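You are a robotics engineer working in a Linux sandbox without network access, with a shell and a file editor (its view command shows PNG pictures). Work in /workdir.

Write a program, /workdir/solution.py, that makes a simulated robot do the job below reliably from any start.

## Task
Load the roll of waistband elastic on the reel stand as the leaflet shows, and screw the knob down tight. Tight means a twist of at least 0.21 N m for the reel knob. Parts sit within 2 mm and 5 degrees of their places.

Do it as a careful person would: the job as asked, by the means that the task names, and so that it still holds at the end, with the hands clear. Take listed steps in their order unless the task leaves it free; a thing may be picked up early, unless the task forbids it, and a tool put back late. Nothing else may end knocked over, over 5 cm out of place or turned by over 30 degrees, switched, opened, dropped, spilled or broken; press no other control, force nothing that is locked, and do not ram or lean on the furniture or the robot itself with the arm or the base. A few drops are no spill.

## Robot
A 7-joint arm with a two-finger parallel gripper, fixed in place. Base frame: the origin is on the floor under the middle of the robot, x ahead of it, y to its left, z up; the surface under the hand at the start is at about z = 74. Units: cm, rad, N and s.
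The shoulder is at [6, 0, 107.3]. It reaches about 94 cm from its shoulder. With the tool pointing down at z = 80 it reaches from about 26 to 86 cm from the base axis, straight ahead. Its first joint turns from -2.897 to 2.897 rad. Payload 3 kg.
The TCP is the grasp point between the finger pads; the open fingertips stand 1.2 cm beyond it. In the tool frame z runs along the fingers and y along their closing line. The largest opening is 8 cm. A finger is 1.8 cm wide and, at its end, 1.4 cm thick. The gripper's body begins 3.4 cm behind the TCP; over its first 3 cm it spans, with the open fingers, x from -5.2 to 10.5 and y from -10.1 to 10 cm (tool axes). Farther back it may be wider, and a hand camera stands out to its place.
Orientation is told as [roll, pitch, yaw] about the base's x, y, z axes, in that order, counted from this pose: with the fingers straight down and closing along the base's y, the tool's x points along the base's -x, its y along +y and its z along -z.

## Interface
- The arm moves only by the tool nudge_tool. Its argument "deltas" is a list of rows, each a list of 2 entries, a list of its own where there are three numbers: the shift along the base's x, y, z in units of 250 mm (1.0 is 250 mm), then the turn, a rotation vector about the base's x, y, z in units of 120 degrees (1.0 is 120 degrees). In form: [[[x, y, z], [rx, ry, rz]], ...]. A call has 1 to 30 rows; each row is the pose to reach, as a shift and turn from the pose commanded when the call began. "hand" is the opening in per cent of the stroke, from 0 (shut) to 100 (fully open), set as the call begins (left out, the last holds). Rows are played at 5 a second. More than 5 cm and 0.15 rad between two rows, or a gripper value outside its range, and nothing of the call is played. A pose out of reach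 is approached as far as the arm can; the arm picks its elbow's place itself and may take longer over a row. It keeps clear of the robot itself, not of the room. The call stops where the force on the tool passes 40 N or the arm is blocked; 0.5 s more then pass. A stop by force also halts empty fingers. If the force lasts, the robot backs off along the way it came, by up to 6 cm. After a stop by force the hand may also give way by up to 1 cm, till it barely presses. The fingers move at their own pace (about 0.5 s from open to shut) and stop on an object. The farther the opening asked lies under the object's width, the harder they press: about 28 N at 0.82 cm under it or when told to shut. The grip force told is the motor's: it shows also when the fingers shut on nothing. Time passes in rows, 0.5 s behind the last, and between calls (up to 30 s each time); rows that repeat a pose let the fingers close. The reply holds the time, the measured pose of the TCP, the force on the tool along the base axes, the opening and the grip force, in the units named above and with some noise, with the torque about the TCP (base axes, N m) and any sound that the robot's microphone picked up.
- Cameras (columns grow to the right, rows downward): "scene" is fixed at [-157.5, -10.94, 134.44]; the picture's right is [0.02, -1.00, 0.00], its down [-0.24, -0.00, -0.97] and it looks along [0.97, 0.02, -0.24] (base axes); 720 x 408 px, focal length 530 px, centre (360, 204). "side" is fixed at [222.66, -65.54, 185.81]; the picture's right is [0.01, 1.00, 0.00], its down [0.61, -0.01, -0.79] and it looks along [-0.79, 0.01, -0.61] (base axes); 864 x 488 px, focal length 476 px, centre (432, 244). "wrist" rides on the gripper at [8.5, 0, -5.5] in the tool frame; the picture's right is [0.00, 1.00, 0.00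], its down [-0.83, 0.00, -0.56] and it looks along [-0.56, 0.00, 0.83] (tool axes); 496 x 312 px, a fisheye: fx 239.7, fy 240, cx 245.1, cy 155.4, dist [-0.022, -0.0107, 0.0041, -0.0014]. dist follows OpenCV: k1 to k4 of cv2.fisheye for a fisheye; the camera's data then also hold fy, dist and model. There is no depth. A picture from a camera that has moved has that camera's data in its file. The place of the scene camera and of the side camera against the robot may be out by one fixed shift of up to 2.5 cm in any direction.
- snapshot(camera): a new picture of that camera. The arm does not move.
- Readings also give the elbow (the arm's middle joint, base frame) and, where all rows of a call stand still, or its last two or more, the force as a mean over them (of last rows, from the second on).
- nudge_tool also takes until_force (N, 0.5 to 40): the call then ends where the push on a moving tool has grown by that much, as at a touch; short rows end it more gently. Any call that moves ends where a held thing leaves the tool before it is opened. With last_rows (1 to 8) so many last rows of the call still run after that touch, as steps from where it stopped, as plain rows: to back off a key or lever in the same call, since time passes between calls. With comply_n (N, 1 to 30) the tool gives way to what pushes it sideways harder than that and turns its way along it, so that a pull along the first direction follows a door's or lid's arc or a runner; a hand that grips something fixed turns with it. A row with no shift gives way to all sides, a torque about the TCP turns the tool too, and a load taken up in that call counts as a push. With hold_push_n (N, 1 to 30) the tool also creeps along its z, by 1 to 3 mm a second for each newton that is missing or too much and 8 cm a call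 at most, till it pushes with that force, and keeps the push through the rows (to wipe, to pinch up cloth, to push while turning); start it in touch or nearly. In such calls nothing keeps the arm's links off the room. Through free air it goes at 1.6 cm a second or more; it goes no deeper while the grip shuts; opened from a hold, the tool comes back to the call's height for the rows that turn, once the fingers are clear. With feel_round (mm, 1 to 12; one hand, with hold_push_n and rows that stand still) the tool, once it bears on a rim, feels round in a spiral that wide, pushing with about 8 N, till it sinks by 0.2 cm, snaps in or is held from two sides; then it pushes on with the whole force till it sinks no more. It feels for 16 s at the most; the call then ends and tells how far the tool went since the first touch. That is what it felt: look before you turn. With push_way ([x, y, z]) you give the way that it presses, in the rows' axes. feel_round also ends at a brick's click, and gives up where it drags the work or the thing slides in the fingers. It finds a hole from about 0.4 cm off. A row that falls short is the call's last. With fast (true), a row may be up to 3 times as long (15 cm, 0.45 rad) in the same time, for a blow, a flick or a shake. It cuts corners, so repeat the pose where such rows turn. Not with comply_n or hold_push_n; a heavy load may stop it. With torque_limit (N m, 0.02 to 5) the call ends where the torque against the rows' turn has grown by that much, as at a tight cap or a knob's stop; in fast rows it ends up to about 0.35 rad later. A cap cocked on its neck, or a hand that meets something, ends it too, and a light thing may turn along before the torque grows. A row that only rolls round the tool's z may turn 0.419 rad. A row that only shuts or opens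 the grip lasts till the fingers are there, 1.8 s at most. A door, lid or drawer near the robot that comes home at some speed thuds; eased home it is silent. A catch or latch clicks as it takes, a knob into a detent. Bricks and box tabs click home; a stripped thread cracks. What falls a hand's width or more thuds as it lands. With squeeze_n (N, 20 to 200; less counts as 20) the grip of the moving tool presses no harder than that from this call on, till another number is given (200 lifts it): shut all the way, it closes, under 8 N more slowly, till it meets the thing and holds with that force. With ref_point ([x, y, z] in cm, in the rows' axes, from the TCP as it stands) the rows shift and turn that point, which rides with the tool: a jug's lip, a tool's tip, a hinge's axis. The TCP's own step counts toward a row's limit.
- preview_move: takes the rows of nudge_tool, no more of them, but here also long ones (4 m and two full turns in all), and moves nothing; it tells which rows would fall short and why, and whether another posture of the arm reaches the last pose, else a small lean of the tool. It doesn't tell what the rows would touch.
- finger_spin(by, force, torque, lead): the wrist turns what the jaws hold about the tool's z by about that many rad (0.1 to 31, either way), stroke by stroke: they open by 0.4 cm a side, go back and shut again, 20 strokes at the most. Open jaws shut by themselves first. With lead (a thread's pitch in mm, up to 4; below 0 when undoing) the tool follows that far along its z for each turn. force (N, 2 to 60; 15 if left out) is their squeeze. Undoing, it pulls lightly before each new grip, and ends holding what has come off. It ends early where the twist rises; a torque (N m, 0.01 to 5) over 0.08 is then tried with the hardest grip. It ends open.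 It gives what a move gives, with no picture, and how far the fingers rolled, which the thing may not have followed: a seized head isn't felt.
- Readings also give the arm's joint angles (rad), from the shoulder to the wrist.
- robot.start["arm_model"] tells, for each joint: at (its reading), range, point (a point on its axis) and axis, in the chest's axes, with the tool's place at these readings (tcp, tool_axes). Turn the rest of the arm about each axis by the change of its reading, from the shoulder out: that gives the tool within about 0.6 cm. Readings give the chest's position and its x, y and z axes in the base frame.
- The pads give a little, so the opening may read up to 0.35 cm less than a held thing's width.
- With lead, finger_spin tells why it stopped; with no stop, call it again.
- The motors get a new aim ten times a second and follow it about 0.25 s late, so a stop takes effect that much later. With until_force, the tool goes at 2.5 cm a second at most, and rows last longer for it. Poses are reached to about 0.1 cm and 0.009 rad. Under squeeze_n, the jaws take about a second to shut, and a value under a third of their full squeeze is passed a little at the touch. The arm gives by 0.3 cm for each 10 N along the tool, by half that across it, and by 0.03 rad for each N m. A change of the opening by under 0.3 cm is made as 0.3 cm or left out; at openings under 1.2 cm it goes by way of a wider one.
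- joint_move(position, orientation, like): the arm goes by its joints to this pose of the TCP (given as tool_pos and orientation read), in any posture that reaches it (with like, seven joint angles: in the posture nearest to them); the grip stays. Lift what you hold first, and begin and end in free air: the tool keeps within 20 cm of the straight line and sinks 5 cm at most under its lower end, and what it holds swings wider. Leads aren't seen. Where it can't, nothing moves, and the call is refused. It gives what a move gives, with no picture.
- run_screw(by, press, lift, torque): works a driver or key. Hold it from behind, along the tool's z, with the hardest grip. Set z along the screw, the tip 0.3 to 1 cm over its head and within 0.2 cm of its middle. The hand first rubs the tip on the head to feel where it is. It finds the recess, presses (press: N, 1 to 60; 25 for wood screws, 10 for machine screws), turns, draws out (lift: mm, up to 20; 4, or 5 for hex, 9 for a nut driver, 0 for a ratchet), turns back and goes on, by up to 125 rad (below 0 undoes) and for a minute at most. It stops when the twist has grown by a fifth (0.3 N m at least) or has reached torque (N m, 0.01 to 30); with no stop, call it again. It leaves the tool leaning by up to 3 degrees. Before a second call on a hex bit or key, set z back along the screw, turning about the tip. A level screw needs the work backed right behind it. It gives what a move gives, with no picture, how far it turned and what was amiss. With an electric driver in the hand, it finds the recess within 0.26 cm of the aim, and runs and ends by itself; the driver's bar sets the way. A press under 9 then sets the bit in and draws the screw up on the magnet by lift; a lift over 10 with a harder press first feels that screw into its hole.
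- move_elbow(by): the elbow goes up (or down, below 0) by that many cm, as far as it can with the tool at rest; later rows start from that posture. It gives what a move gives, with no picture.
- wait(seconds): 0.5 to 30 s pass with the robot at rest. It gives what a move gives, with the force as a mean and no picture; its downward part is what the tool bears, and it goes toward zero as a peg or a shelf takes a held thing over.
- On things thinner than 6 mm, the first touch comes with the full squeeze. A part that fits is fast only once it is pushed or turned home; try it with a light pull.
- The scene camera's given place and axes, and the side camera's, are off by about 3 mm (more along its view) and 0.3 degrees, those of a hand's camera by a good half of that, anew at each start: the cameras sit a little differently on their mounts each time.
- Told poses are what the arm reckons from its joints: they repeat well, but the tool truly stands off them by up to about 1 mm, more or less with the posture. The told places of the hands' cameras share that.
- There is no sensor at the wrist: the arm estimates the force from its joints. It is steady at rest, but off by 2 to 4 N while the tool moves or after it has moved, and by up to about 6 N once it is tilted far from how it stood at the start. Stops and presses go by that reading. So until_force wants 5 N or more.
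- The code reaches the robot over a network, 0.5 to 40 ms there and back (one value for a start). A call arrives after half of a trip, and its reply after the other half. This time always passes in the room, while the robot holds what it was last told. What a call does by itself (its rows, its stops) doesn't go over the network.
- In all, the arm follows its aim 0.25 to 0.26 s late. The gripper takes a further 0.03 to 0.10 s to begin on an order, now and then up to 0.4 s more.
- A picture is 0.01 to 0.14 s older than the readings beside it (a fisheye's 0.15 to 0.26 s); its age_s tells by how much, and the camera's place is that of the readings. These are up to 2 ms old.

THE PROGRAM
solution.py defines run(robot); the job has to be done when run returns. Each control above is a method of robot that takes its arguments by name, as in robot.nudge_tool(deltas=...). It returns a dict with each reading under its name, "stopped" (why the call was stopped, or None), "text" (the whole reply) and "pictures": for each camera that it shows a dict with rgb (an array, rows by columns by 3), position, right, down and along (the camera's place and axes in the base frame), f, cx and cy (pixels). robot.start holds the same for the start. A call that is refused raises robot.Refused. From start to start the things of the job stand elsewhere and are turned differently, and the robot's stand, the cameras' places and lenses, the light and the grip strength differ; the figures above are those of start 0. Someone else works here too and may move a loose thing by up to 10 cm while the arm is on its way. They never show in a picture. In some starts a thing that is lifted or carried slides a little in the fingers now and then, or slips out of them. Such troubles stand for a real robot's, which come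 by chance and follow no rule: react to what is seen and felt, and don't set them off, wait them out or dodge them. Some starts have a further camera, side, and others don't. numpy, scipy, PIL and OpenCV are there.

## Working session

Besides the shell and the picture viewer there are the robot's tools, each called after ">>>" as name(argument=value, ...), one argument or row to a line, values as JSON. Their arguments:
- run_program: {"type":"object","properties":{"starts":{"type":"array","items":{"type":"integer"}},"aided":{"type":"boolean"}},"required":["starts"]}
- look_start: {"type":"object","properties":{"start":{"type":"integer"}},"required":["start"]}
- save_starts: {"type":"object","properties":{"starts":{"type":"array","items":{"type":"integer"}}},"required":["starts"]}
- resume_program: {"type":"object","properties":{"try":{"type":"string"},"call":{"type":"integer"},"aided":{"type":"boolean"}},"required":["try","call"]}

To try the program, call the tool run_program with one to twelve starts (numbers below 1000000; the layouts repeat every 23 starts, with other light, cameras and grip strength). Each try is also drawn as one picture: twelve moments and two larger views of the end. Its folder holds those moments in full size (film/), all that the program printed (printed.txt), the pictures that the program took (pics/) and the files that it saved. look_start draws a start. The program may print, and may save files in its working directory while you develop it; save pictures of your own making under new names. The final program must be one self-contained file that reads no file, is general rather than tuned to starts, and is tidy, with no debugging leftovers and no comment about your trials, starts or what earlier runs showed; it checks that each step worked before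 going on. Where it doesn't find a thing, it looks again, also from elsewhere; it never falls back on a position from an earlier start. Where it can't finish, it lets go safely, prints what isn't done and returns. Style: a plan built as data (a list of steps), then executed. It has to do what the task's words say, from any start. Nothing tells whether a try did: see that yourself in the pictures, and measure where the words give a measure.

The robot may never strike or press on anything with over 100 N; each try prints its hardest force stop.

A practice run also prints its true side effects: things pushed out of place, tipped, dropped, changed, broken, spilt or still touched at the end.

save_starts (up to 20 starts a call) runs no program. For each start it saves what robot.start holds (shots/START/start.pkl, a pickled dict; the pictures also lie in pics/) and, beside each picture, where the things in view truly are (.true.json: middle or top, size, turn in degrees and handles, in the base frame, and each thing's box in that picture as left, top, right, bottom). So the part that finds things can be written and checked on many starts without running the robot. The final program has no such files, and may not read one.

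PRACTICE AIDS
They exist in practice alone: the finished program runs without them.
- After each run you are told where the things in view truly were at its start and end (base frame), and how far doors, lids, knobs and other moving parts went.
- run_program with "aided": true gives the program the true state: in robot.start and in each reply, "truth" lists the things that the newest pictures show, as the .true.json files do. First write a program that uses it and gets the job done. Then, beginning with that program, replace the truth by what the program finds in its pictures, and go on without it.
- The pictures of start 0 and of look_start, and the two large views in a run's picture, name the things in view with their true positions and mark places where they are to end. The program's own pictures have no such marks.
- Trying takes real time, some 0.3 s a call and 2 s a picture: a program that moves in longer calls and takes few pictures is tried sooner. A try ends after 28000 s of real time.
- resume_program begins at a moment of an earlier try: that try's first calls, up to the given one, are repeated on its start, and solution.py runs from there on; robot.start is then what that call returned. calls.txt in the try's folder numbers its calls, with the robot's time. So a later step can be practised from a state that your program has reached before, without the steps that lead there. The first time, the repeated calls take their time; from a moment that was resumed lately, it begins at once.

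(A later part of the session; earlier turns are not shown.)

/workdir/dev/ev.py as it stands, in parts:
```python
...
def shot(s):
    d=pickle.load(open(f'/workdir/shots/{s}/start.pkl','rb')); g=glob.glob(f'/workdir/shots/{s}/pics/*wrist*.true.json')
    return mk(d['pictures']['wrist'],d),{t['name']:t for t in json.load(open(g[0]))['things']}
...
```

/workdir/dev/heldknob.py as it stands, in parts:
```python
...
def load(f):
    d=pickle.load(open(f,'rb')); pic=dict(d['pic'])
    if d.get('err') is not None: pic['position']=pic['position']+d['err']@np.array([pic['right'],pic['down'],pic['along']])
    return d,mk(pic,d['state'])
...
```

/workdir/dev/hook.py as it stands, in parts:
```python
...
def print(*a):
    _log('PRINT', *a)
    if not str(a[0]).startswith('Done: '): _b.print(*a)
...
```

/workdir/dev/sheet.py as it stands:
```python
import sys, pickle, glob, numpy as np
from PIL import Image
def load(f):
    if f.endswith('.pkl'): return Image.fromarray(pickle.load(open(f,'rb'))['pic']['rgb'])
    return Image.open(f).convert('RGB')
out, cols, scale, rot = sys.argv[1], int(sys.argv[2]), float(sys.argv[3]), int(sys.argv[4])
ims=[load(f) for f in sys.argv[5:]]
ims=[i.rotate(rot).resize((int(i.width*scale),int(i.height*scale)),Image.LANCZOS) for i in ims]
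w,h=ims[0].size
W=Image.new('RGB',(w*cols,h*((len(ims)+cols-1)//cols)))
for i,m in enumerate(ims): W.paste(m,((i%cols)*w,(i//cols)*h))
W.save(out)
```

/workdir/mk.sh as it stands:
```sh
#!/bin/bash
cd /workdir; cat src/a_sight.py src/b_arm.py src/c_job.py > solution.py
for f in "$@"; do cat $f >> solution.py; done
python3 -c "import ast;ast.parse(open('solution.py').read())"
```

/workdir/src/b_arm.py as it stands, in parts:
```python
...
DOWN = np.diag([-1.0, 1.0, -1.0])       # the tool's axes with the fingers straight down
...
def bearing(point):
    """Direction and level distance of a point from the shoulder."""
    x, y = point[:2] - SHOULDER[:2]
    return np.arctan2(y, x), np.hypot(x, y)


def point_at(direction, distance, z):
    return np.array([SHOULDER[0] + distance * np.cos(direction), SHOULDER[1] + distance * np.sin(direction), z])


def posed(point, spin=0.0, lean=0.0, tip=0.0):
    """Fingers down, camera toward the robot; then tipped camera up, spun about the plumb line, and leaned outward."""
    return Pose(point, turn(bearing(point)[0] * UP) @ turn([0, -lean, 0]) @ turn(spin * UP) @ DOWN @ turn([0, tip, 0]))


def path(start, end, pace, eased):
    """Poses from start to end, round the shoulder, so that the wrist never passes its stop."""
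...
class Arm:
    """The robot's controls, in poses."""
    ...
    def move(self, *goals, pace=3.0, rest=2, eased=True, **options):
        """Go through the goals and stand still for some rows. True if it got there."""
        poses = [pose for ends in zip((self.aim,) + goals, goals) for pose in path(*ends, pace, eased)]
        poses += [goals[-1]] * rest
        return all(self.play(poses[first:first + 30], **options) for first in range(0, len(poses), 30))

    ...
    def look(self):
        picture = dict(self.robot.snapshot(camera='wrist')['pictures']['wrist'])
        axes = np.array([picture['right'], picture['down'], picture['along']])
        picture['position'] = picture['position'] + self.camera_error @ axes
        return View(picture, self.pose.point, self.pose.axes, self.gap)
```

```bash
cd /workdir && cat > /tmp/t.py <<'E'
import glob,re,numpy as np,sys
V=lambda s:np.array([float(x) for x in re.findall(r'-?\d+\.?\d*',s)])
for f in sorted(sum([glob.glob(f'runs/{p}/log.txt') for p in ('015*','017*','022*','024*')],[])):
    t=open(f).read()
    if 'Done: put the roll' not in t: continue
    b=t.split('Done: put the core')[1].split('Done: put the roll')[0]
    sh=list(re.finditer(r'shut<pick<mount 3 \{.*?\} (\[.*?\]) (\[.*?\]) F .*gap (\S+)',b))[-1]
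    r=b[sh.end():]
    ca=re.search(r'carry<bring_over_stand<mount \d+ \{\} (\[.*?\]) (\[.*?\]) F .*gap (\S+)',r)
    fits=re.findall(r'fit elastic roll <genexpr> 1 \[.*?\] tilt (\[.*?\]) q (\S+)',r)
    op=re.findall(r'open_to<let_go<mount 1 \{.*?\} (\[.*?\]) (\[.*?\])',r)
    if V(sh[2])[0]>.04: print(f[5:-8],'grasp',V(sh[2])[:2],'gap',sh[3],'carried',V(ca[2])[:2],ca[3],'release',V(op[-1][1])[:2],'q',[q for _,q in fits[:6]])
E
python3 /tmp/t.py
cat > /tmp/j.py <<'E'
import glob,pickle,numpy as np
np.set_printoptions(precision=2,suppress=True,linewidth=200)
for f in sorted(glob.glob('runs/024*/'))+sorted(glob.glob('runs/022*/')):
    S=sorted(glob.glob(f+'snap_*.pkl')); J=np.array([pickle.load(open(s,'rb'))['state']['joint angles'] for s in S])
    print(f[5:],J[0],J[min(1,len(J)-1)],J[-1])
E
python3 /tmp/j.py; python3 -c "
import pickle;d=pickle.load(open('/workdir/shots/1/start.pkl','rb'));print([(j['range']) for j in d['arm_model']['joints']] if 'joints' in d['arm_model'] else d['arm_model'])"
```

```text
015_start70 grasp [0.262 0.002] gap 3.32 carried [0.    0.002] 3.32 release [0.263 0.028] q ['0.34', '0.63', '0.83', '0.96', '0.99', '0.99']
015_start73 grasp [0.271 0.007] gap 3.28 carried [0. 0.] 3.28 release [0.271 0.009] q ['0.41', '0.71', '0.73', '0.73', '0.79', '0.79']
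015_start75 grasp [0.269 0.009] gap 3.29 carried [-0.003  0.01 ] 3.29 release [0.265 0.005] q ['0.39', '0.78', '0.92', '0.92', '0.74', '0.74']
015_start78 grasp [0.215 0.014] gap 3.26 carried [0.    0.005] 3.26 release [0.217 0.011] q ['0.37', '0.69', '0.74', '0.88', '0.88', '0.88']
015_start79 grasp [0.192 0.009] gap 3.2 carried [0. 0.] 3.2 release [0.192 0.005] q ['0.39', '0.53', '0.48', '0.75', '0.73', '0.73']
015_start83 grasp [ 0.16  -0.002] gap 3.13 carried [ 0.001 -0.002] 3.05 release [0.086 0.007] q ['0.63', '0.68', '0.71', '0.88', '0.91', '0.91']
017_start1000 grasp [0.281 0.005] gap 3.34 carried [0.002 0.004] 3.34 release [0.278 0.052] q ['0.38', '0.85', '0.83', '0.84', '0.58', '0.83']
017_start1001 grasp [0.07  0.007] gap 3.1 carried [0.002 0.002] 3.04 release [0.056 0.011] q ['0.80', '0.61', '0.78', '0.78', '0.78', '0.64']
017_start1002 grasp [ 0.318 -0.088] gap 3.2 carried [ 0.    -0.089] 3.2 release [ 0.271 -0.084] q ['0.35', '0.90', '0.79', '0.79', '0.80', '0.80']
017_start1003 grasp [ 0.159 -0.004] gap 3.15 carried [-0.004 -0.002] 3.15 release [0.159 0.   ] q ['0.51', '0.80', '0.80', '0.99', '0.94', '0.94']
017_start1004 grasp [0.19  0.005] gap 3.24 carried [-0.001  0.005] 3.24 release [0.185 0.002] q ['0.36', '0.76', '0.81', '0.98', '0.97', '0.97']
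022_start1007 grasp [0.072 0.011] gap 3.11 carried [0.004 0.005] 3.11 release [0.07  0.011] q ['0.82', '0.64', '0.82', '0.82', '0.76', '0.59']
022_start1010 grasp [0.255 0.288] gap 3.04 carried [ 0.002 -0.01 ] 3.04 release [ 0.009 -0.009] q ['0.89', '0.72', '0.81', '0.69', '0.84', '0.83']
022_start1013 grasp [ 0.262 -0.061] gap 3.22 carried [ 0.    -0.067] 3.22 release [ 0.208 -0.071] q ['0.38', '0.57', '0.62', '0.62', '0.65', '0.77']
022_start1014 grasp [0.164 0.1  ] gap 3.3 carried [-0.004  0.005] 3.2 release [0.166 0.005] q ['0.69', '0.83', '0.89', '0.89', '0.92', '0.92']
022_start1016 grasp [0.265 0.007] gap 3.28 carried [-0.002  0.007] 3.28 release [0.269 0.002] q ['0.33', '0.85', '0.82', '0.95', '0.94', '0.94']
024_start1018 grasp [0.264 0.007] gap 3.29 carried [-0.002  0.007] 3.29 release [0.258 0.005] q ['0.35', '0.84', '0.78', '0.94', '0.84', '0.84']
024_start1019 grasp [0.26  0.007] gap 3.3 carried [0.    0.002] 3.3 release [0.213 0.   ] q ['0.34', '0.81', '0.76', '0.92', '0.92', '0.92']
024_start1020 grasp [0.105 0.009] gap 3.12 carried [-0.001  0.005] 3.12 release [0.107 0.014] q ['0.86', '0.69', '0.84', '0.84', '0.83', '0.83']
024_start1021 grasp [0.21  0.007] gap 3.25 carried [0.002 0.   ] 3.24 release [0.211 0.003] q ['0.35', '0.83', '0.80', '0.95', '0.94', '0.92']
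024_start1023 grasp [0.274 0.009] gap 3.31 carried [0.    0.003] 3.31 release [0.274 0.011] q ['0.39', '0.78', '0.77', '0.88', '0.94', '0.94']
024_start1024 grasp [0.076 0.005] gap 3.08 carried [ 0.004 -0.002] 3.04 release [-0.007  0.003] q ['0.86', '0.65', '0.81', '0.72', '0.85', '0.85']
024_start1025 grasp [ 0.328 -0.082] gap 3.37 carried [ 0.003 -0.085] 3.37 release [ 0.307 -0.077] q ['0.41', '0.97', '0.74', '0.74', '0.75', '0.75']
024_start1026 grasp [0.157 0.009] gap 3.1 carried [0.002 0.005] 3.1 release [0.161 0.005] q ['0.47', '0.78', '0.78', '0.98', '0.92', '0.92']
024_start1027 grasp [0.195 0.005] gap 3.2 carried [-0.003  0.005] 3.2 release [ 0.197 -0.002] q ['0.81', '0.80', '0.81', '1.00', '0.97', '0.97']
024_start1018/ [ 1.4  -0.21 -0.14  2.17 -0.03  1.18  0.02] [ 1.56  0.43 -0.05  2.04  0.03  0.67 -0.02] [ 1.03  0.74  0.26  1.48 -0.21  0.95  0.11]
024_start1019/ [ 1.27 -0.21  0.26  2.17  0.06  1.17 -0.04] [ 1.3   0.37  0.21  2.15 -0.14  0.62  0.09] [ 0.96  0.66  0.34  1.65 -0.27  0.89  0.15]
024_start1020/ [-0.1  -0.28 -0.71  2.17 -0.19  1.19  0.15] [ 0.16  0.24 -0.43  2.39  0.18  0.54 -0.13] [-0.41  0.57 -0.16  1.75  0.12  0.83 -0.08]
024_start1021/ [ 2.41 -0.22 -0.31  2.17 -0.07  1.17  0.07] [ 2.02 -0.27 -0.68  2.17 -0.18  1.19  0.14] [ 1.22  0.5   0.07  1.87 -0.05  0.77  0.03]
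024_start1022/ [ 0.79 -0.69  1.16  2.13  0.63  1.37 -0.5 ] [ 0.79 -0.69  1.16  2.13  0.63  1.37 -0.5 ] [ 0.79 -0.69  1.16  2.13  0.63  1.37 -0.5 ]
024_start1023/ [-1.44 -0.21  0.11  2.17  0.03  1.18 -0.02] [-1.11 -0.24  0.52  2.17  0.12  1.19 -0.1 ] [-0.43  0.62 -0.14  1.67  0.11  0.86 -0.07]
024_start1024/ [ 0.44 -0.21 -0.02  2.17 -0.    1.18  0.  ] [-0.02 -0.23 -0.42  2.17 -0.1   1.18  0.07] [-0.27  0.48 -0.21  1.91  0.14  0.76 -0.08]
024_start1025/ [-1.4  -0.21  0.02  2.17  0.    1.17 -0.  ] [-1.02 -0.22  0.39  2.17  0.09  1.18 -0.07] [-0.47  0.72 -0.16  1.5   0.13  0.93 -0.07]
024_start1026/ [ 0.01 -0.28 -0.72  2.17 -0.2   1.19  0.16] [ 0.15  0.22 -0.56  2.44  0.23  0.52 -0.16] [-0.44  0.64 -0.19  1.64  0.15  0.88 -0.09]
024_start1027/ [-0.05 -0.29 -0.74  2.17 -0.2   1.19  0.16] [ 0.3   0.14 -0.39  2.52  0.12  0.49 -0.08] [-0.35  0.45 -0.22  1.96  0.14  0.74 -0.1 ]
024_start1028/ [-0.47 -0.21 -0.27  2.17 -0.06  1.18  0.05] [-0.26 -0.21 -0.07  2.17 -0.02  1.18  0.01] [-0.18  0.43 -0.16  1.99  0.1   0.73 -0.07]
024_start1029/ [-1.34 -0.21  0.14  2.17  0.03  1.17 -0.02] [-0.99 -0.23  0.47  2.17  0.11  1.18 -0.09] [-0.37  0.47 -0.13  1.92  0.08  0.76 -0.05]
022_start1006/ [ 0.18 -0.21 -0.01  2.17 -0.01  1.17  0.01] [ 0.04  0.1  -0.13  2.56  0.03  0.48 -0.03] [-0.41  0.47 -0.09  1.92  0.06  0.75 -0.04]
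022_start1007/ [ 0.06 -0.2  -0.    2.17 -0.    1.18  0.01] [-0.06  0.12 -0.11  2.55  0.04  0.48 -0.02] [-0.41  0.62 -0.14  1.67  0.11  0.86 -0.07]
022_start1008/ [-0.43 -0.22 -0.33  2.17 -0.07  1.18  0.06] [-0.1   0.09 -0.02  2.58  0.01  0.48 -0.01] [-0.29  0.36 -0.16  2.1   0.09  0.69 -0.07]
022_start1009/ [-0.07 -0.29 -0.74  2.17 -0.2   1.19  0.16] [ 0.13 -0.24 -0.52  2.17 -0.13  1.18  0.1 ] [-0.27  0.39 -0.15  2.05  0.09  0.71 -0.06]
022_start1010/ [ 0.21 -0.2  -0.01  2.17 -0.    1.18  0.  ] [ 0.11  0.1  -0.09  2.56  0.01  0.48 -0.01] [-0.23  0.41 -0.23  2.04  0.14  0.71 -0.09]
022_start1011/ [ 0.12 -0.2  -0.01  2.17 -0.    1.18  0.  ] [ 0.13  0.14  0.01  2.52 -0.01  0.49  0.01] [-0.22  0.41 -0.13  2.02  0.07  0.72 -0.05]
022_start1012/ [ 1.43 -0.21 -0.05  2.18 -0.01  1.17  0.01] [ 1.64  0.37  0.07  2.15 -0.04  0.63  0.03] [ 0.98  0.63  0.38  1.69 -0.29  0.87  0.17]
022_start1013/ [ 1.4  -0.21 -0.03  2.17 -0.    1.18  0.01] [ 1.62  0.47  0.09  1.97 -0.06  0.69  0.05] [ 1.18  1.01  0.25  0.99 -0.23  1.16  0.09]
022_start1014/ [-0.13 -0.21 -0.08  2.17 -0.02  1.18  0.01] [-0.06  0.29 -0.02  2.28  0.01  0.57 -0.01] [-0.3   0.48 -0.11  1.91  0.08  0.76 -0.05]
022_start1015/ [-0.1  -0.21 -0.01  2.17 -0.    1.18  0.  ] [ 0.    0.13  0.08  2.52 -0.03  0.49  0.02] [-0.27  0.35 -0.15  2.12  0.09  0.68 -0.06]
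022_start1016/ [-1.07 -0.21  0.02  2.18  0.    1.17 -0.01] [-0.6   0.12  0.36  2.55 -0.1   0.48  0.07] [-0.35  0.55 -0.17  1.78  0.13  0.82 -0.08]
022_start1017/ [-0.09 -0.23 -0.44  2.17 -0.1   1.18  0.08] [ 0.15  0.09 -0.21  2.59  0.03  0.47 -0.02] [-0.27  0.47 -0.14  1.92  0.09  0.76 -0.05]
{'at': [0.33283, -1.21248, 1.20759, 2.05844, 1.08228, 1.70065, 1.31563], 'range': [[-2.86234, 2.86234], [-1.72788, 1.72788], [-2.86234, 2.86234], [0.10472, 3.03687], [-2.86234, 2.86234], [-0.57596, 3.12414], [-3.64774, 2.07694]], 'point': [[6.0, 0.0, 0.0], [6.0, 0.0, 0.0], [-21.97, -9.67, 11.08], [-23.52, -2.04, 13.83], [-21.14, 36.16, 22.64], [-21.14, 36.16, 22.64], [-18.93, 44.67, 11.94]], 'axis': [[0.0, 0.0, 1.0], [-0.3267, 0.9451, 0.0], [-0.8851, -0.306, 0.3507], [-0.4259, 0.2286, -0.8754], [0.2489, 0.9598, 0.1296], [-0.968, 0.2509, 0.0003], [-0.0003, 0.0001, -1.0]], 'slides': [False, False, False, False, False, False, False], 'tcp': [-18.94, 44.68, 1.94], 'tool_axes': [[-1.0, -0.0015, 0.0003], [-0.0015, 1.0, 0.0001], [-0.0003, 0.0001, -1.0]]}
```

```bash
cd /workdir && cat > dev/postures.py <<'E'
import glob,pickle,numpy as np,sys
np.set_printoptions(precision=2,suppress=True,linewidth=200)
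R=[]
for f in glob.glob('/workdir/shots/*/start.pkl'):
    d=pickle.load(open(f,'rb')); p=np.array(d['tool_pos']); s=int(f.split('/')[-2])
    R.append((abs(d['joint angles'][2]),s,np.array(d['joint angles']),p,np.arctan2(p[1],p[0]-6),np.hypot(p[1],p[0]-6),np.array(d['elbow']),np.array(d['orientation'])))
for r in sorted(R,key=lambda r:-r[0])[:int(sys.argv[1])]: print(r[1],r[1]%23,r[2],'dir %.2f r %.0f z %.0f'%(r[4],r[5],r[3][2]),'elbow',r[6].round(),r[7])
print(len(R), 'dirs', np.sort([r[4] for r in R]), 'z', np.percentile([r[3][2] for r in R],[0,50,100]), 'r', np.percentile([r[5] for r in R],[0,50,100]))
E
python3 dev/postures.py 14; ls runs/024_start1022/film | head -3
```

```text
1 1 [ 0.33 -1.21  1.21  2.06  1.08  1.7   1.32] dir 2.08 r 51 z 109 elbow [-24.  -2. 121.] [0. 0. 0.]
10 10 [ 0.29 -1.2   1.17  2.03  1.06  1.74  1.28] dir 2.04 r 51 z 111 elbow [-23.  -1. 122.] [0. 0. 0.]
28 5 [ 0.12 -0.52 -0.96  2.4  -0.47  1.11 -0.56] dir -0.93 r 45 z 106 elbow [ -5.  -8. 137.] [0. 0. 0.]
19 19 [ 0.41 -0.31 -0.95  2.44 -0.32  0.91 -0.33] dir -0.57 r 46 z 101 elbow [  4.  -8. 139.] [0. 0. 0.]
0 0 [ 0.96 -0.76  0.91  2.36  0.59  1.35  1.57] dir 2.08 r 42 z 111 elbow [-10. -11. 134.] [ 0. -0.  0.]
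5 5 [ 0.21 -0.47 -0.82  2.38 -0.37  1.13 -0.39] dir -0.69 r 44 z 108 elbow [ -2.  -8. 138.] [0. 0. 0.]
30 7 [ 1.08 -0.43  0.66  2.54  0.32  0.97  1.51] dir 1.76 r 42 z 103 elbow [ -2.  -4. 139.] [0. 0. 0.]
14 14 [-0.3  -0.58 -0.48  2.54 -0.28  1.14 -0.59] dir -0.84 r 38 z 108 elbow [ -6.  -0. 138.] [0. 0. 0.]
9 9 [ 1.16 -0.52  0.41  2.51  0.22  1.12  1.42] dir 1.61 r 40 z 108 elbow [ -1.  -7. 139.] [0. 0. 0.]
13 13 [ 0.26 -0.15 -0.38  2.3  -0.07  0.99 -0.08] dir -0.13 r 49 z 105 elbow [ 10.  -2. 140.] [0. 0. 0.]
20 20 [-0.09 -0.4  -0.35  2.39 -0.15  1.14 -0.35] dir -0.47 r 43 z 110 elbow [  1.  -2. 139.] [0. 0. 0.]
22 22 [-0.08 -0.37 -0.34  2.45 -0.14  1.04 -0.33] dir -0.44 r 43 z 107 elbow [  2.  -2. 140.] [0. 0. 0.]
2 2 [-0.21 -0.5  -0.32  2.56 -0.17  1.07 -0.41] dir -0.56 r 39 z 107 elbow [ -3.  -1. 139.] [0. 0. 0.]
15 15 [-0.57 -0.58 -0.2   2.52 -0.12  1.2  -0.69] dir -0.79 r 37 z 111 elbow [ -4.   4. 138.] [0. 0. 0.]
40 dirs [-0.93 -0.84 -0.83 -0.79 -0.69 -0.57 -0.56 -0.47 -0.44 -0.23 -0.17 -0.14 -0.13 -0.06 -0.06 -0.03 -0.02  0.01  0.08  0.13  0.13  0.14  0.15  0.17  0.19  0.23  0.28  0.47  0.72  0.84  0.86  0.93  1.17
  1.37  1.45  1.61  1.76  2.04  2.08  2.08] z [ 98.69 106.67 111.39] r [33.84 43.93 51.87]
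00_0s.png
01_0s.png
02_6s.png
```

>>> save_starts(
  starts=[1022],
)

```text
shots/1022: start.pkl, pics/000_scene.true.json, pics/000_wrist.true.json, pics/000_side.true.json
```

```bash
cd /workdir && python3 dev/postures.py 3 | head -3; ls shots/1022/pics; python3 dev/sheet.py /tmp/a.png 2 1.0 0 $(ls shots/1022/pics/*side*.png) $(ls runs/024_start1022/film/* | tail -1)
```

```text
1 1 [ 0.33 -1.21  1.21  2.06  1.08  1.7   1.32] dir 2.08 r 51 z 109 elbow [-24.  -2. 121.] [0. 0. 0.]
10 10 [ 0.29 -1.2   1.17  2.03  1.06  1.74  1.28] dir 2.04 r 51 z 111 elbow [-23.  -1. 122.] [0. 0. 0.]
28 5 [ 0.12 -0.52 -0.96  2.4  -0.47  1.11 -0.56] dir -0.93 r 45 z 106 elbow [ -5.  -8. 137.] [0. 0. 0.]
000_scene.json
000_scene.png
000_scene.true.json
000_side.json
000_side.png
000_side.true.json
000_wrist.json
000_wrist.png
000_wrist.true.json
```

View /tmp/a.png

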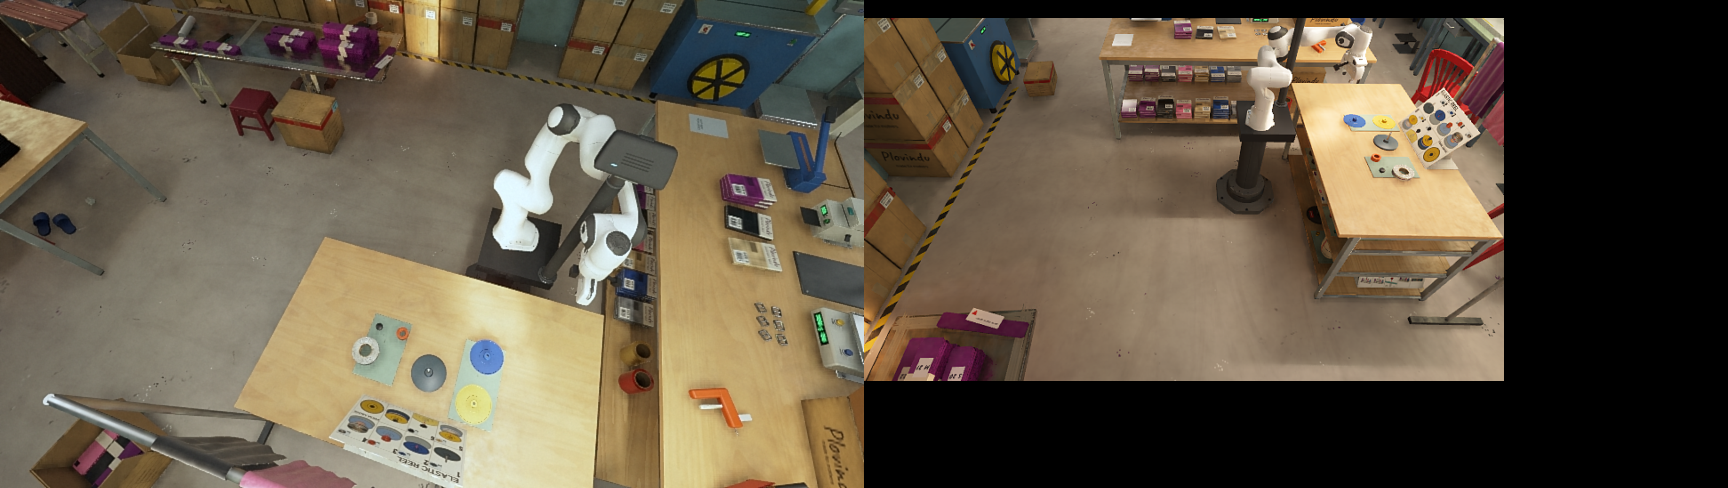

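```bash
cd /workdir && python3 - <<'E'
import pickle,numpy as np,cv2
np.set_printoptions(precision=2,suppress=True)
d=pickle.load(open('shots/1022/start.pkl','rb')); print(d['joint angles'],d['tool_pos'],d['elbow'],d['orientation'])
c=d['pictures']['side']
def ray(u,v): return np.array(c['position']),np.array(c['along'])+(u-c['cx'])/c['f']*np.array(c['right'])+(v-c['cy'])/c['f']*np.array(c['down'])
o,r=ray(545,279); p=o+r*(74-o[2])/r[2]; print('base',p)
o,r=ray(616,185); t=((p-o)[:2]@r[:2])/(r[:2]@r[:2]); print('top',o+t*r)
ims=[]
for s in (1022,0,1,10,28,19,5,30,9,14,15,2):
    d=pickle.load(open(f'shots/{s}/start.pkl','rb')); best=None
    for n in ('side','scene'):
        if n in d['pictures']:
            c=d['pictures'][n]; q=np.array([0,0,115.])-c['position']; z=q@c['along']; u=c['cx']+c['f']*(q@c['right'])/z; v=c['cy']+c['f']*(q@c['down'])/z
            H,W=c['rgb'].shape[:2]
            if z>0 and 0<u<W and 0<v<H and best is None: best=(c,u,v,c['f']*75/z)
    if not best: ims.append(np.zeros((330,330,3),np.uint8)); continue
    c,u,v,h=best; k=165/h
    im=cv2.warpAffine(np.ascontiguousarray(c['rgb']),np.array([[k,0,165-k*u],[0,k,165-k*v]]),(330,330)); cv2.putText(im,str(s),(3,16),0,.6,(255,0,0),2); ims.append(im)
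cv2.imwrite('/tmp/a.png',np.vstack([np.hstack(ims[i:i+4]) for i in (0,4,8)])[...,::-1])
E
```

```text
[1.208, -0.574, 0.866, 2.354, 0.459, 1.218, 1.819] [-19.63, 35.43, 109.81] [-4.4, -9.61, 136.7] [0.0, 0.002, 0.0]
base [-15.29  17.68  74.  ]
top [-15.66  17.84 143.08]
```

View /tmp/a.png

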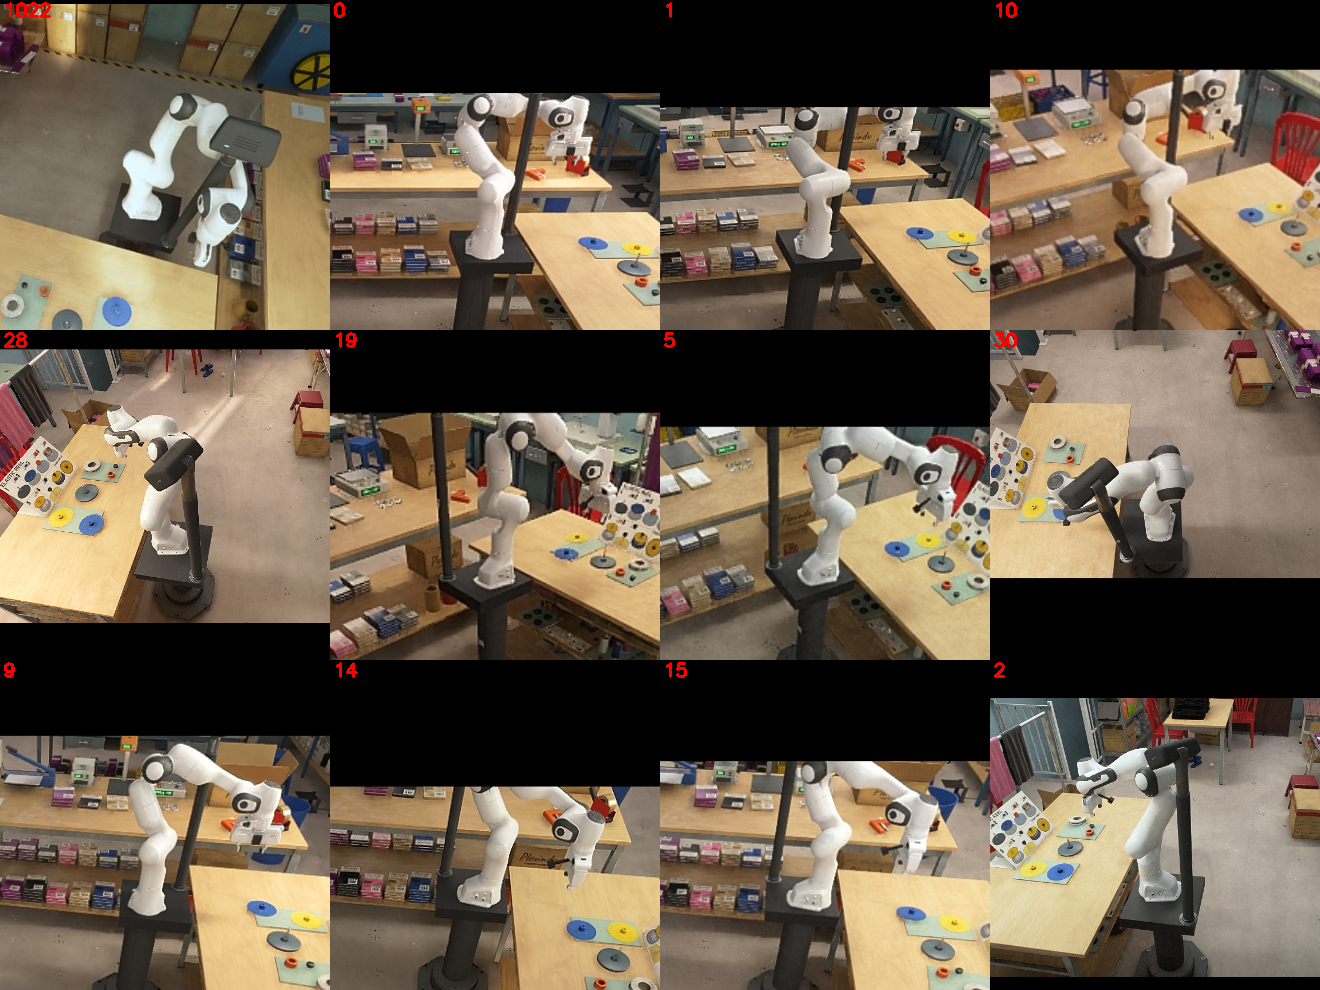

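```bash
cd /workdir && cat > dev/exp_hook.py <<'E'

def run(robot):
    arm = Arm(robot)
    def show(t, r): _b.print(t, r['clock'], r['tool_pos'], r['orientation'], np.round(r['joint angles'], 2), r['elbow'], r['stopped'], r['text'][:0])
    show('start', robot.start)
    for d, r, z in ((1.5, 49, 112), (1.0, 49, 112), (1.8, 49, 112), (1.5, 35, 115), (2.0, 35, 120), (1.5, 35, 135), (0.5, 49, 112)):
        pose = posed(point_at(d, r, z))
        try:
            arm.reading = robot.joint_move(position=list(pose.point), orientation=list(Rotation.from_matrix(pose.axes @ DOWN).as_euler('xyz')), like=[d, -0.21, 0, 2.17, 0, 1.18, 0])
            show((d, r, z), arm.reading); _b.print(arm.reading['text'][-400:])
            if abs(arm.reading['joint angles'][2]) < 0.4: break
        except robot.Refused as e:
            _b.print((d, r, z), 'refused', str(e)[:300])
E
./mk.sh dev/hook.py dev/exp_hook.py
```

```text
(no output)
```

>>> run_program(
  starts=[1022,0,1,10],
  aided=true,
)

```text
start 1022: the program ran to its end; ended at 0 s after 7 calls; force stops 0; side effects: none; picture: runs/026_start1022/film.png
truly, at the start (base frame, cm): reel stand middle [23.4, 74.8, 78.4], turned -10.0 degrees; lower flange middle [2.5, 61.8, 76.1], turned 145.0 degrees; reel core middle [38.6, 63.4, 76.0], turned 165.0 degrees; elastic roll middle [50.6, 74.5, 76.0], turned -27.0 degrees; upper flange middle [3.5, 80.5, 75.8], turned 1.0 degrees; reel knob middle [49.0, 63.5, 75.8], turned 0.0 degrees
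truly, at the end (base frame, cm): reel stand middle [23.4, 74.8, 78.4], turned -10.0 degrees; lower flange middle [2.5, 61.8, 76.1], turned 145.0 degrees; reel core middle [38.6, 63.4, 76.0], turned 165.0 degrees; elastic roll middle [50.6, 74.5, 76.0], turned -27.0 degrees; upper flange middle [3.5, 80.5, 75.8], turned 1.0 degrees; reel knob middle [49.0, 63.5, 75.8], turned 0.0 degrees
start 0.0 [-19.63, 35.43, 109.81] [0.0, 0.002, 0.0] [ 1.21 -0.57  0.87  2.35  0.46  1.22  1.82] [-4.4, -9.61, 136.7] None 
(1.5, 49, 112) refused it found no way there; nothing moved
(1.0, 49, 112) refused it found no way there; nothing moved
(1.8, 49, 112) refused it found no way there; nothing moved
(1.5, 35, 115) refused it found no way there; nothing moved
(2.0, 35, 120) refused it found no way there; nothing moved
(1.5, 35, 135) refused it found no way there; nothing moved
(0.5, 49, 112) refused it found no way there; nothing moved

start 0: the program ran to its end; ended at 0 s after 7 calls; force stops 0; side effects: none; picture: runs/026_start0/film.png
truly, at the start (base frame, cm): reel stand middle [23.8, 65.2, 78.4], turned -11.0 degrees; lower flange middle [-2.0, 56.4, 76.1], turned -128.0 degrees; reel core middle [38.5, 61.2, 76.0], turned 166.0 degrees; elastic roll middle [40.8, 73.5, 76.0], turned -87.0 degrees; upper flange middle [4.5, 75.5, 75.8], turned 0.0 degrees; reel knob middle [47.0, 63.1, 75.8], turned -144.0 degrees
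truly, at the end (base frame, cm): reel stand middle [23.8, 65.2, 78.4], turned -11.0 degrees; lower flange middle [-2.0, 56.4, 76.1], turned -128.0 degrees; reel core middle [38.5, 61.2, 76.0], turned 166.0 degrees; elastic roll middle [40.8, 73.5, 76.0], turned -87.0 degrees; upper flange middle [4.5, 75.5, 75.8], turned 0.0 degrees; reel knob middle [47.0, 63.1, 75.8], turned -144.0 degrees
start 0.0 [-14.26, 36.57, 111.39] [0.0, -0.002, 0.0] [ 0.96 -0.76  0.91  2.36  0.59  1.35  1.57] [-9.79, -11.19, 133.61] None 
(1.5, 49, 112) refused it found no way there; nothing moved
(1.0, 49, 112) refused it found no way there; nothing moved
(1.8, 49, 112) refused it found no way there; nothing moved
(1.5, 35, 115) refused it found no way there; nothing moved
(2.0, 35, 120) refused it found no way there; nothing moved
(1.5, 35, 135) refused it found no way there; nothing moved
(0.5, 49, 112) refused it found no way there; nothing moved

start 1: the program ran to its end; ended at 0 s after 7 calls; force stops 0; side effects: none; picture: runs/026_start1/film.png
truly, at the start (base frame, cm): reel stand middle [24.4, 69.8, 78.4], turned 0.0 degrees; lower flange middle [-2.5, 60.8, 76.1], turned 42.0 degrees; reel core middle [39.3, 67.0, 76.0], turned 121.0 degrees; elastic roll middle [41.2, 80.5, 76.0], turned 25.0 degrees; upper flange middle [4.5, 80.5, 75.8], turned 0.0 degrees; reel knob middle [47.6, 65.9, 75.8], turned -177.0 degrees
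truly, at the end (base frame, cm): reel stand middle [24.4, 69.8, 78.4], turned 0.0 degrees; lower flange middle [-2.5, 60.8, 76.1], turned 42.0 degrees; reel core middle [39.3, 67.0, 76.0], turned 121.0 degrees; elastic roll middle [41.2, 80.5, 76.0], turned 25.0 degrees; upper flange middle [4.5, 80.5, 75.8], turned 0.0 degrees; reel knob middle [47.6, 65.9, 75.8], turned -177.0 degrees
start 0.0 [-18.93, 44.67, 109.26] [0.0, 0.0, 0.002] [ 0.33 -1.21  1.21  2.06  1.08  1.7   1.32] [-23.52, -1.99, 121.13] None 
(1.5, 49, 112) refused it found no way there; nothing moved
(1.0, 49, 112) refused it found no way there; nothing moved
(1.8, 49, 112) refused it found no way there; nothing moved
(1.5, 35, 115) refused it found no way there; nothing moved
(2.0, 35, 120) refused it found no way there; nothing moved
(1.5, 35, 135) refused it found no way there; nothing moved
(0.5, 49, 112) refused it found no way there; nothing moved

start 10: the program ran to its end; ended at 0 s after 7 calls; force stops 0; side effects: none; picture: runs/026_start10/film.png
truly, at the start (base frame, cm): reel stand middle [23.4, 74.8, 78.4], turned -10.0 degrees; lower flange middle [2.5, 61.8, 76.1], turned 145.0 degrees; reel core middle [38.6, 63.4, 76.0], turned 165.0 degrees; elastic roll middle [50.6, 74.5, 76.0], turned -27.0 degrees; upper flange middle [3.5, 80.5, 75.8], turned 1.0 degrees; reel knob middle [49.0, 63.5, 75.8], turned 0.0 degrees
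truly, at the end (base frame, cm): reel stand middle [23.4, 74.8, 78.4], turned -10.0 degrees; lower flange middle [2.5, 61.8, 76.1], turned 145.0 degrees; reel core middle [38.6, 63.4, 76.0], turned 165.0 degrees; elastic roll middle [50.6, 74.5, 76.0], turned -27.0 degrees; upper flange middle [3.5, 80.5, 75.8], turned 1.0 degrees; reel knob middle [49.0, 63.5, 75.8], turned 0.0 degrees
start 0.0 [-17.13, 45.38, 111.37] [0.0, 0.0, 0.002] [ 0.29 -1.2   1.17  2.03  1.06  1.74  1.28] [-23.29, -0.79, 121.81] None 
(1.5, 49, 112) refused it found no way there; nothing moved
(1.0, 49, 112) refused it found no way there; nothing moved
(1.8, 49, 112) refused it found no way there; nothing moved
(1.5, 35, 115) refused it found no way there; nothing moved
(2.0, 35, 120) refused it found no way there; nothing moved
(1.5, 35, 135) refused it found no way there; nothing moved
(0.5, 49, 112) refused it found no way there; nothing moved
```

```bash
cd /workdir && ls -d runs/*_start1 runs/*_start0 runs/*_start10 2>/dev/null; python3 - <<'E'
import pickle,numpy as np,glob
np.set_printoptions(precision=1,suppress=True,linewidth=200)
for s in (1022,0,1,10,30,9):
    d=pickle.load(open(f'shots/{s}/start.pkl','rb')); m=d['arm_model']; P=np.array(m['point'])+d['chest position']
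    print(s,'elbow',P[3],'wrist',P[5],'j7',P[6],'tcp',d['tool_pos'])
print([k for k in d.keys()]); print(d['text'][:1500])
E
for f in runs/*_start1; do echo $f; head -c 900 $f/printed.txt; head -3 $f/log.txt 2>/dev/null| cut -c1-250; done
```

```text
runs/002_start1
runs/026_start0
runs/026_start1
runs/026_start10
1022 elbow [ -4.4  -9.6 136.7] wrist [-17.4  26.9 130.5] j7 [-19.6  35.4 119.8] tcp [-19.63, 35.43, 109.81]
0 elbow [ -9.8 -11.2 133.6] wrist [-14.3  27.8 132.1] j7 [-14.3  36.6 121.4] tcp [-14.26, 36.57, 111.39]
1 elbow [-23.5  -2.  121.1] wrist [-21.1  36.1 129.9] j7 [-18.9  44.7 119.2] tcp [-18.93, 44.67, 109.26]
10 elbow [-23.3  -0.8 121.8] wrist [-19.6  37.  132.1] j7 [-17.1  45.4 121.4] tcp [-17.13, 45.38, 111.37]
30 elbow [ -1.9  -4.  138.7] wrist [ -2.5  32.2 123.6] j7 [ -2.   41.  112.9] tcp [-1.98, 41.01, 102.87]
9 elbow [ -0.6  -6.9 138.5] wrist [  3.2  31.1 129.2] j7 [  4.5  39.8 118.5] tcp [4.54, 39.78, 108.49]
['stopped', 'text', 'clock', 'tool_pos', 'orientation', 'force', 'torque', 'finger_gap', 'grasp_force', 'joint angles', 'elbow', 'chest position', 'chest axes', 'pictures', 'arm_model']
clock: 0.0
tool_pos: [4.54, 39.78, 108.49]
orientation: [0.0, 0.0, 0.0]
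force: [0.0, 0.0, 0.0]
torque: [0.0, 0.0, 0.0]
finger_gap: 7.99
grasp_force: 0.2
joint angles: [1.157, -0.515, 0.41, 2.506, 0.22, 1.124, 1.422]
elbow: [-0.62, -6.91, 138.51]
chest position: [-0.0, 0.01, 107.29]
chest axes: [[1.0, -0.0002, 0.0], [0.0002, 1.0, 0.0], [0.0, 0.0, 1.0]]
runs/002_start1
runs/026_start1
start 0.0 [-18.93, 44.67, 109.26] [0.0, 0.0, 0.002] [ 0.33 -1.21  1.21  2.06  1.08  1.7   1.32] [-23.52, -1.99, 121.13] None 
(1.5, 49, 112) refused it found no way there; nothing moved
(1.0, 49, 112) refused it found no way there; nothing moved
(1.8, 49, 112) refused it found no way there; nothing moved
(1.5, 35, 115) refused it found no way there; nothing moved
(2.0, 35, 120) refused it found no way there; nothing moved
(1.5, 35, 135) refused it found no way there; nothing moved
(0.5, 49, 112) refused it found no way there; nothing movedhead: cannot open 'runs/002_start1/printed.txt' for reading: No such file or directory
```

```bash
cd /workdir && python3 - <<'E'
import pickle,numpy as np,cv2
ims=[]
for s in (1022,0,30):
    d=pickle.load(open(f'shots/{s}/start.pkl','rb')); m=d['arm_model']; P=np.array(m['point'])+d['chest position']
    for n in ('side','scene'):
        c=d['pictures'][n]
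        def pr(q):
            q=np.array(q,float)-c['position']; z=q@c['along']; return np.array([c['cx']+c['f']*(q@c['right'])/z,c['cy']+c['f']*(q@c['down'])/z]),z
        (u,v),z=pr([-5,10,120]); k=240/(c['f']*65/z); M=np.array([[k,0,240-k*u],[0,k,240-k*v]])
        im=cv2.warpAffine(np.ascontiguousarray(c['rgb']),M,(480,480),flags=cv2.INTER_CUBIC); f=lambda q:tuple((M@[*pr(q)[0],1]).round().astype(int).tolist())
        L=list(P)+[d['tool_pos']]
        for a,b in zip(L,L[1:]): cv2.line(im,f(a),f(b),(255,0,0),1)
        cv2.line(im,f([-15.5,17.7,74]),f([-15.5,17.7,160]),(0,255,0),1)
        cv2.line(im,f([-5,17,74]),f([-5,17,160]),(0,255,255),1)
        cv2.putText(im,f'{s} {n} {np.round(c["position"])}',(3,16),0,.5,(255,0,0),1); ims.append(im)
cv2.imwrite('/tmp/a.png',np.vstack([np.hstack(ims[0::2]),np.hstack(ims[1::2])])[...,::-1])
E
```

```text
(no output)
```

View /tmp/a.png

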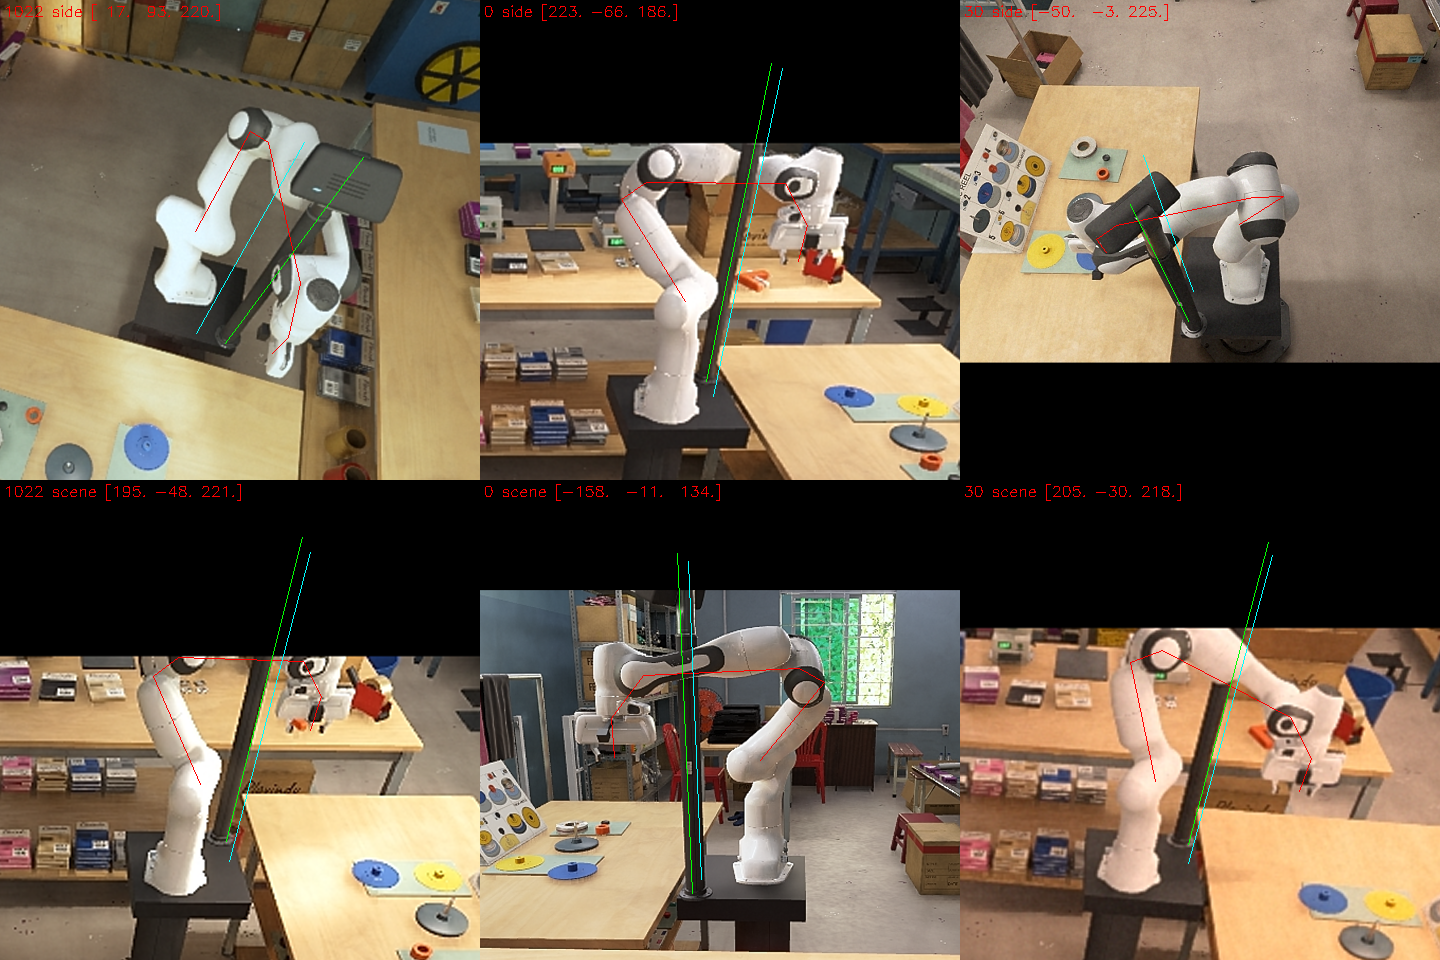

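```bash
cd /workdir && cat > dev/exp_hook.py <<'E'

def run(robot):
    arm = Arm(robot)
    def show(t, r): _b.print(t, r['clock'], r['tool_pos'], np.round(r['joint angles'], 2), np.round(r['elbow']), r['force'], r['stopped'], {k: v for k, v in r.items() if k not in _KNOWN and k != 'arm_model'})
    show('start', robot.start)
    def preview(*goals):
        poses = [p for e in zip((arm.aim,) + goals, goals) for p in path(*e, 6.0, False)][:30]
        rows = [[list((pose.point - arm.aim.point) / 25.0), list(Rotation.from_matrix(pose.axes @ arm.aim.axes.T).as_rotvec() / np.radians(120))] for pose in poses]
        r = robot.preview_move(deltas=rows); _b.print('preview', len(rows), {k: v for k, v in r.items() if k != 'truth'})
    preview(posed(point_at(1.0, 49, 112)))
    r0 = bearing(arm.aim.point)[1]
    for d, r, z, s in ((2.6, 46, 118, -1.57), (3.1, 40, 122, -1.57), (3.1, 26, 122, -1.57), (3.1, 14, 122, 0), (1.5, 14, 122, 0), (1.5, 49, 112, 0), (0.9, 60, 100, 0)):
        ok = arm.move(posed(point_at(d, r, z), s), rest=0)
        show((d, r, z, ok), arm.reading)
    preview(posed(point_at(0.3, 49, 112)))
E
./mk.sh dev/hook.py dev/exp_hook.py
```

```text
(no output)
```

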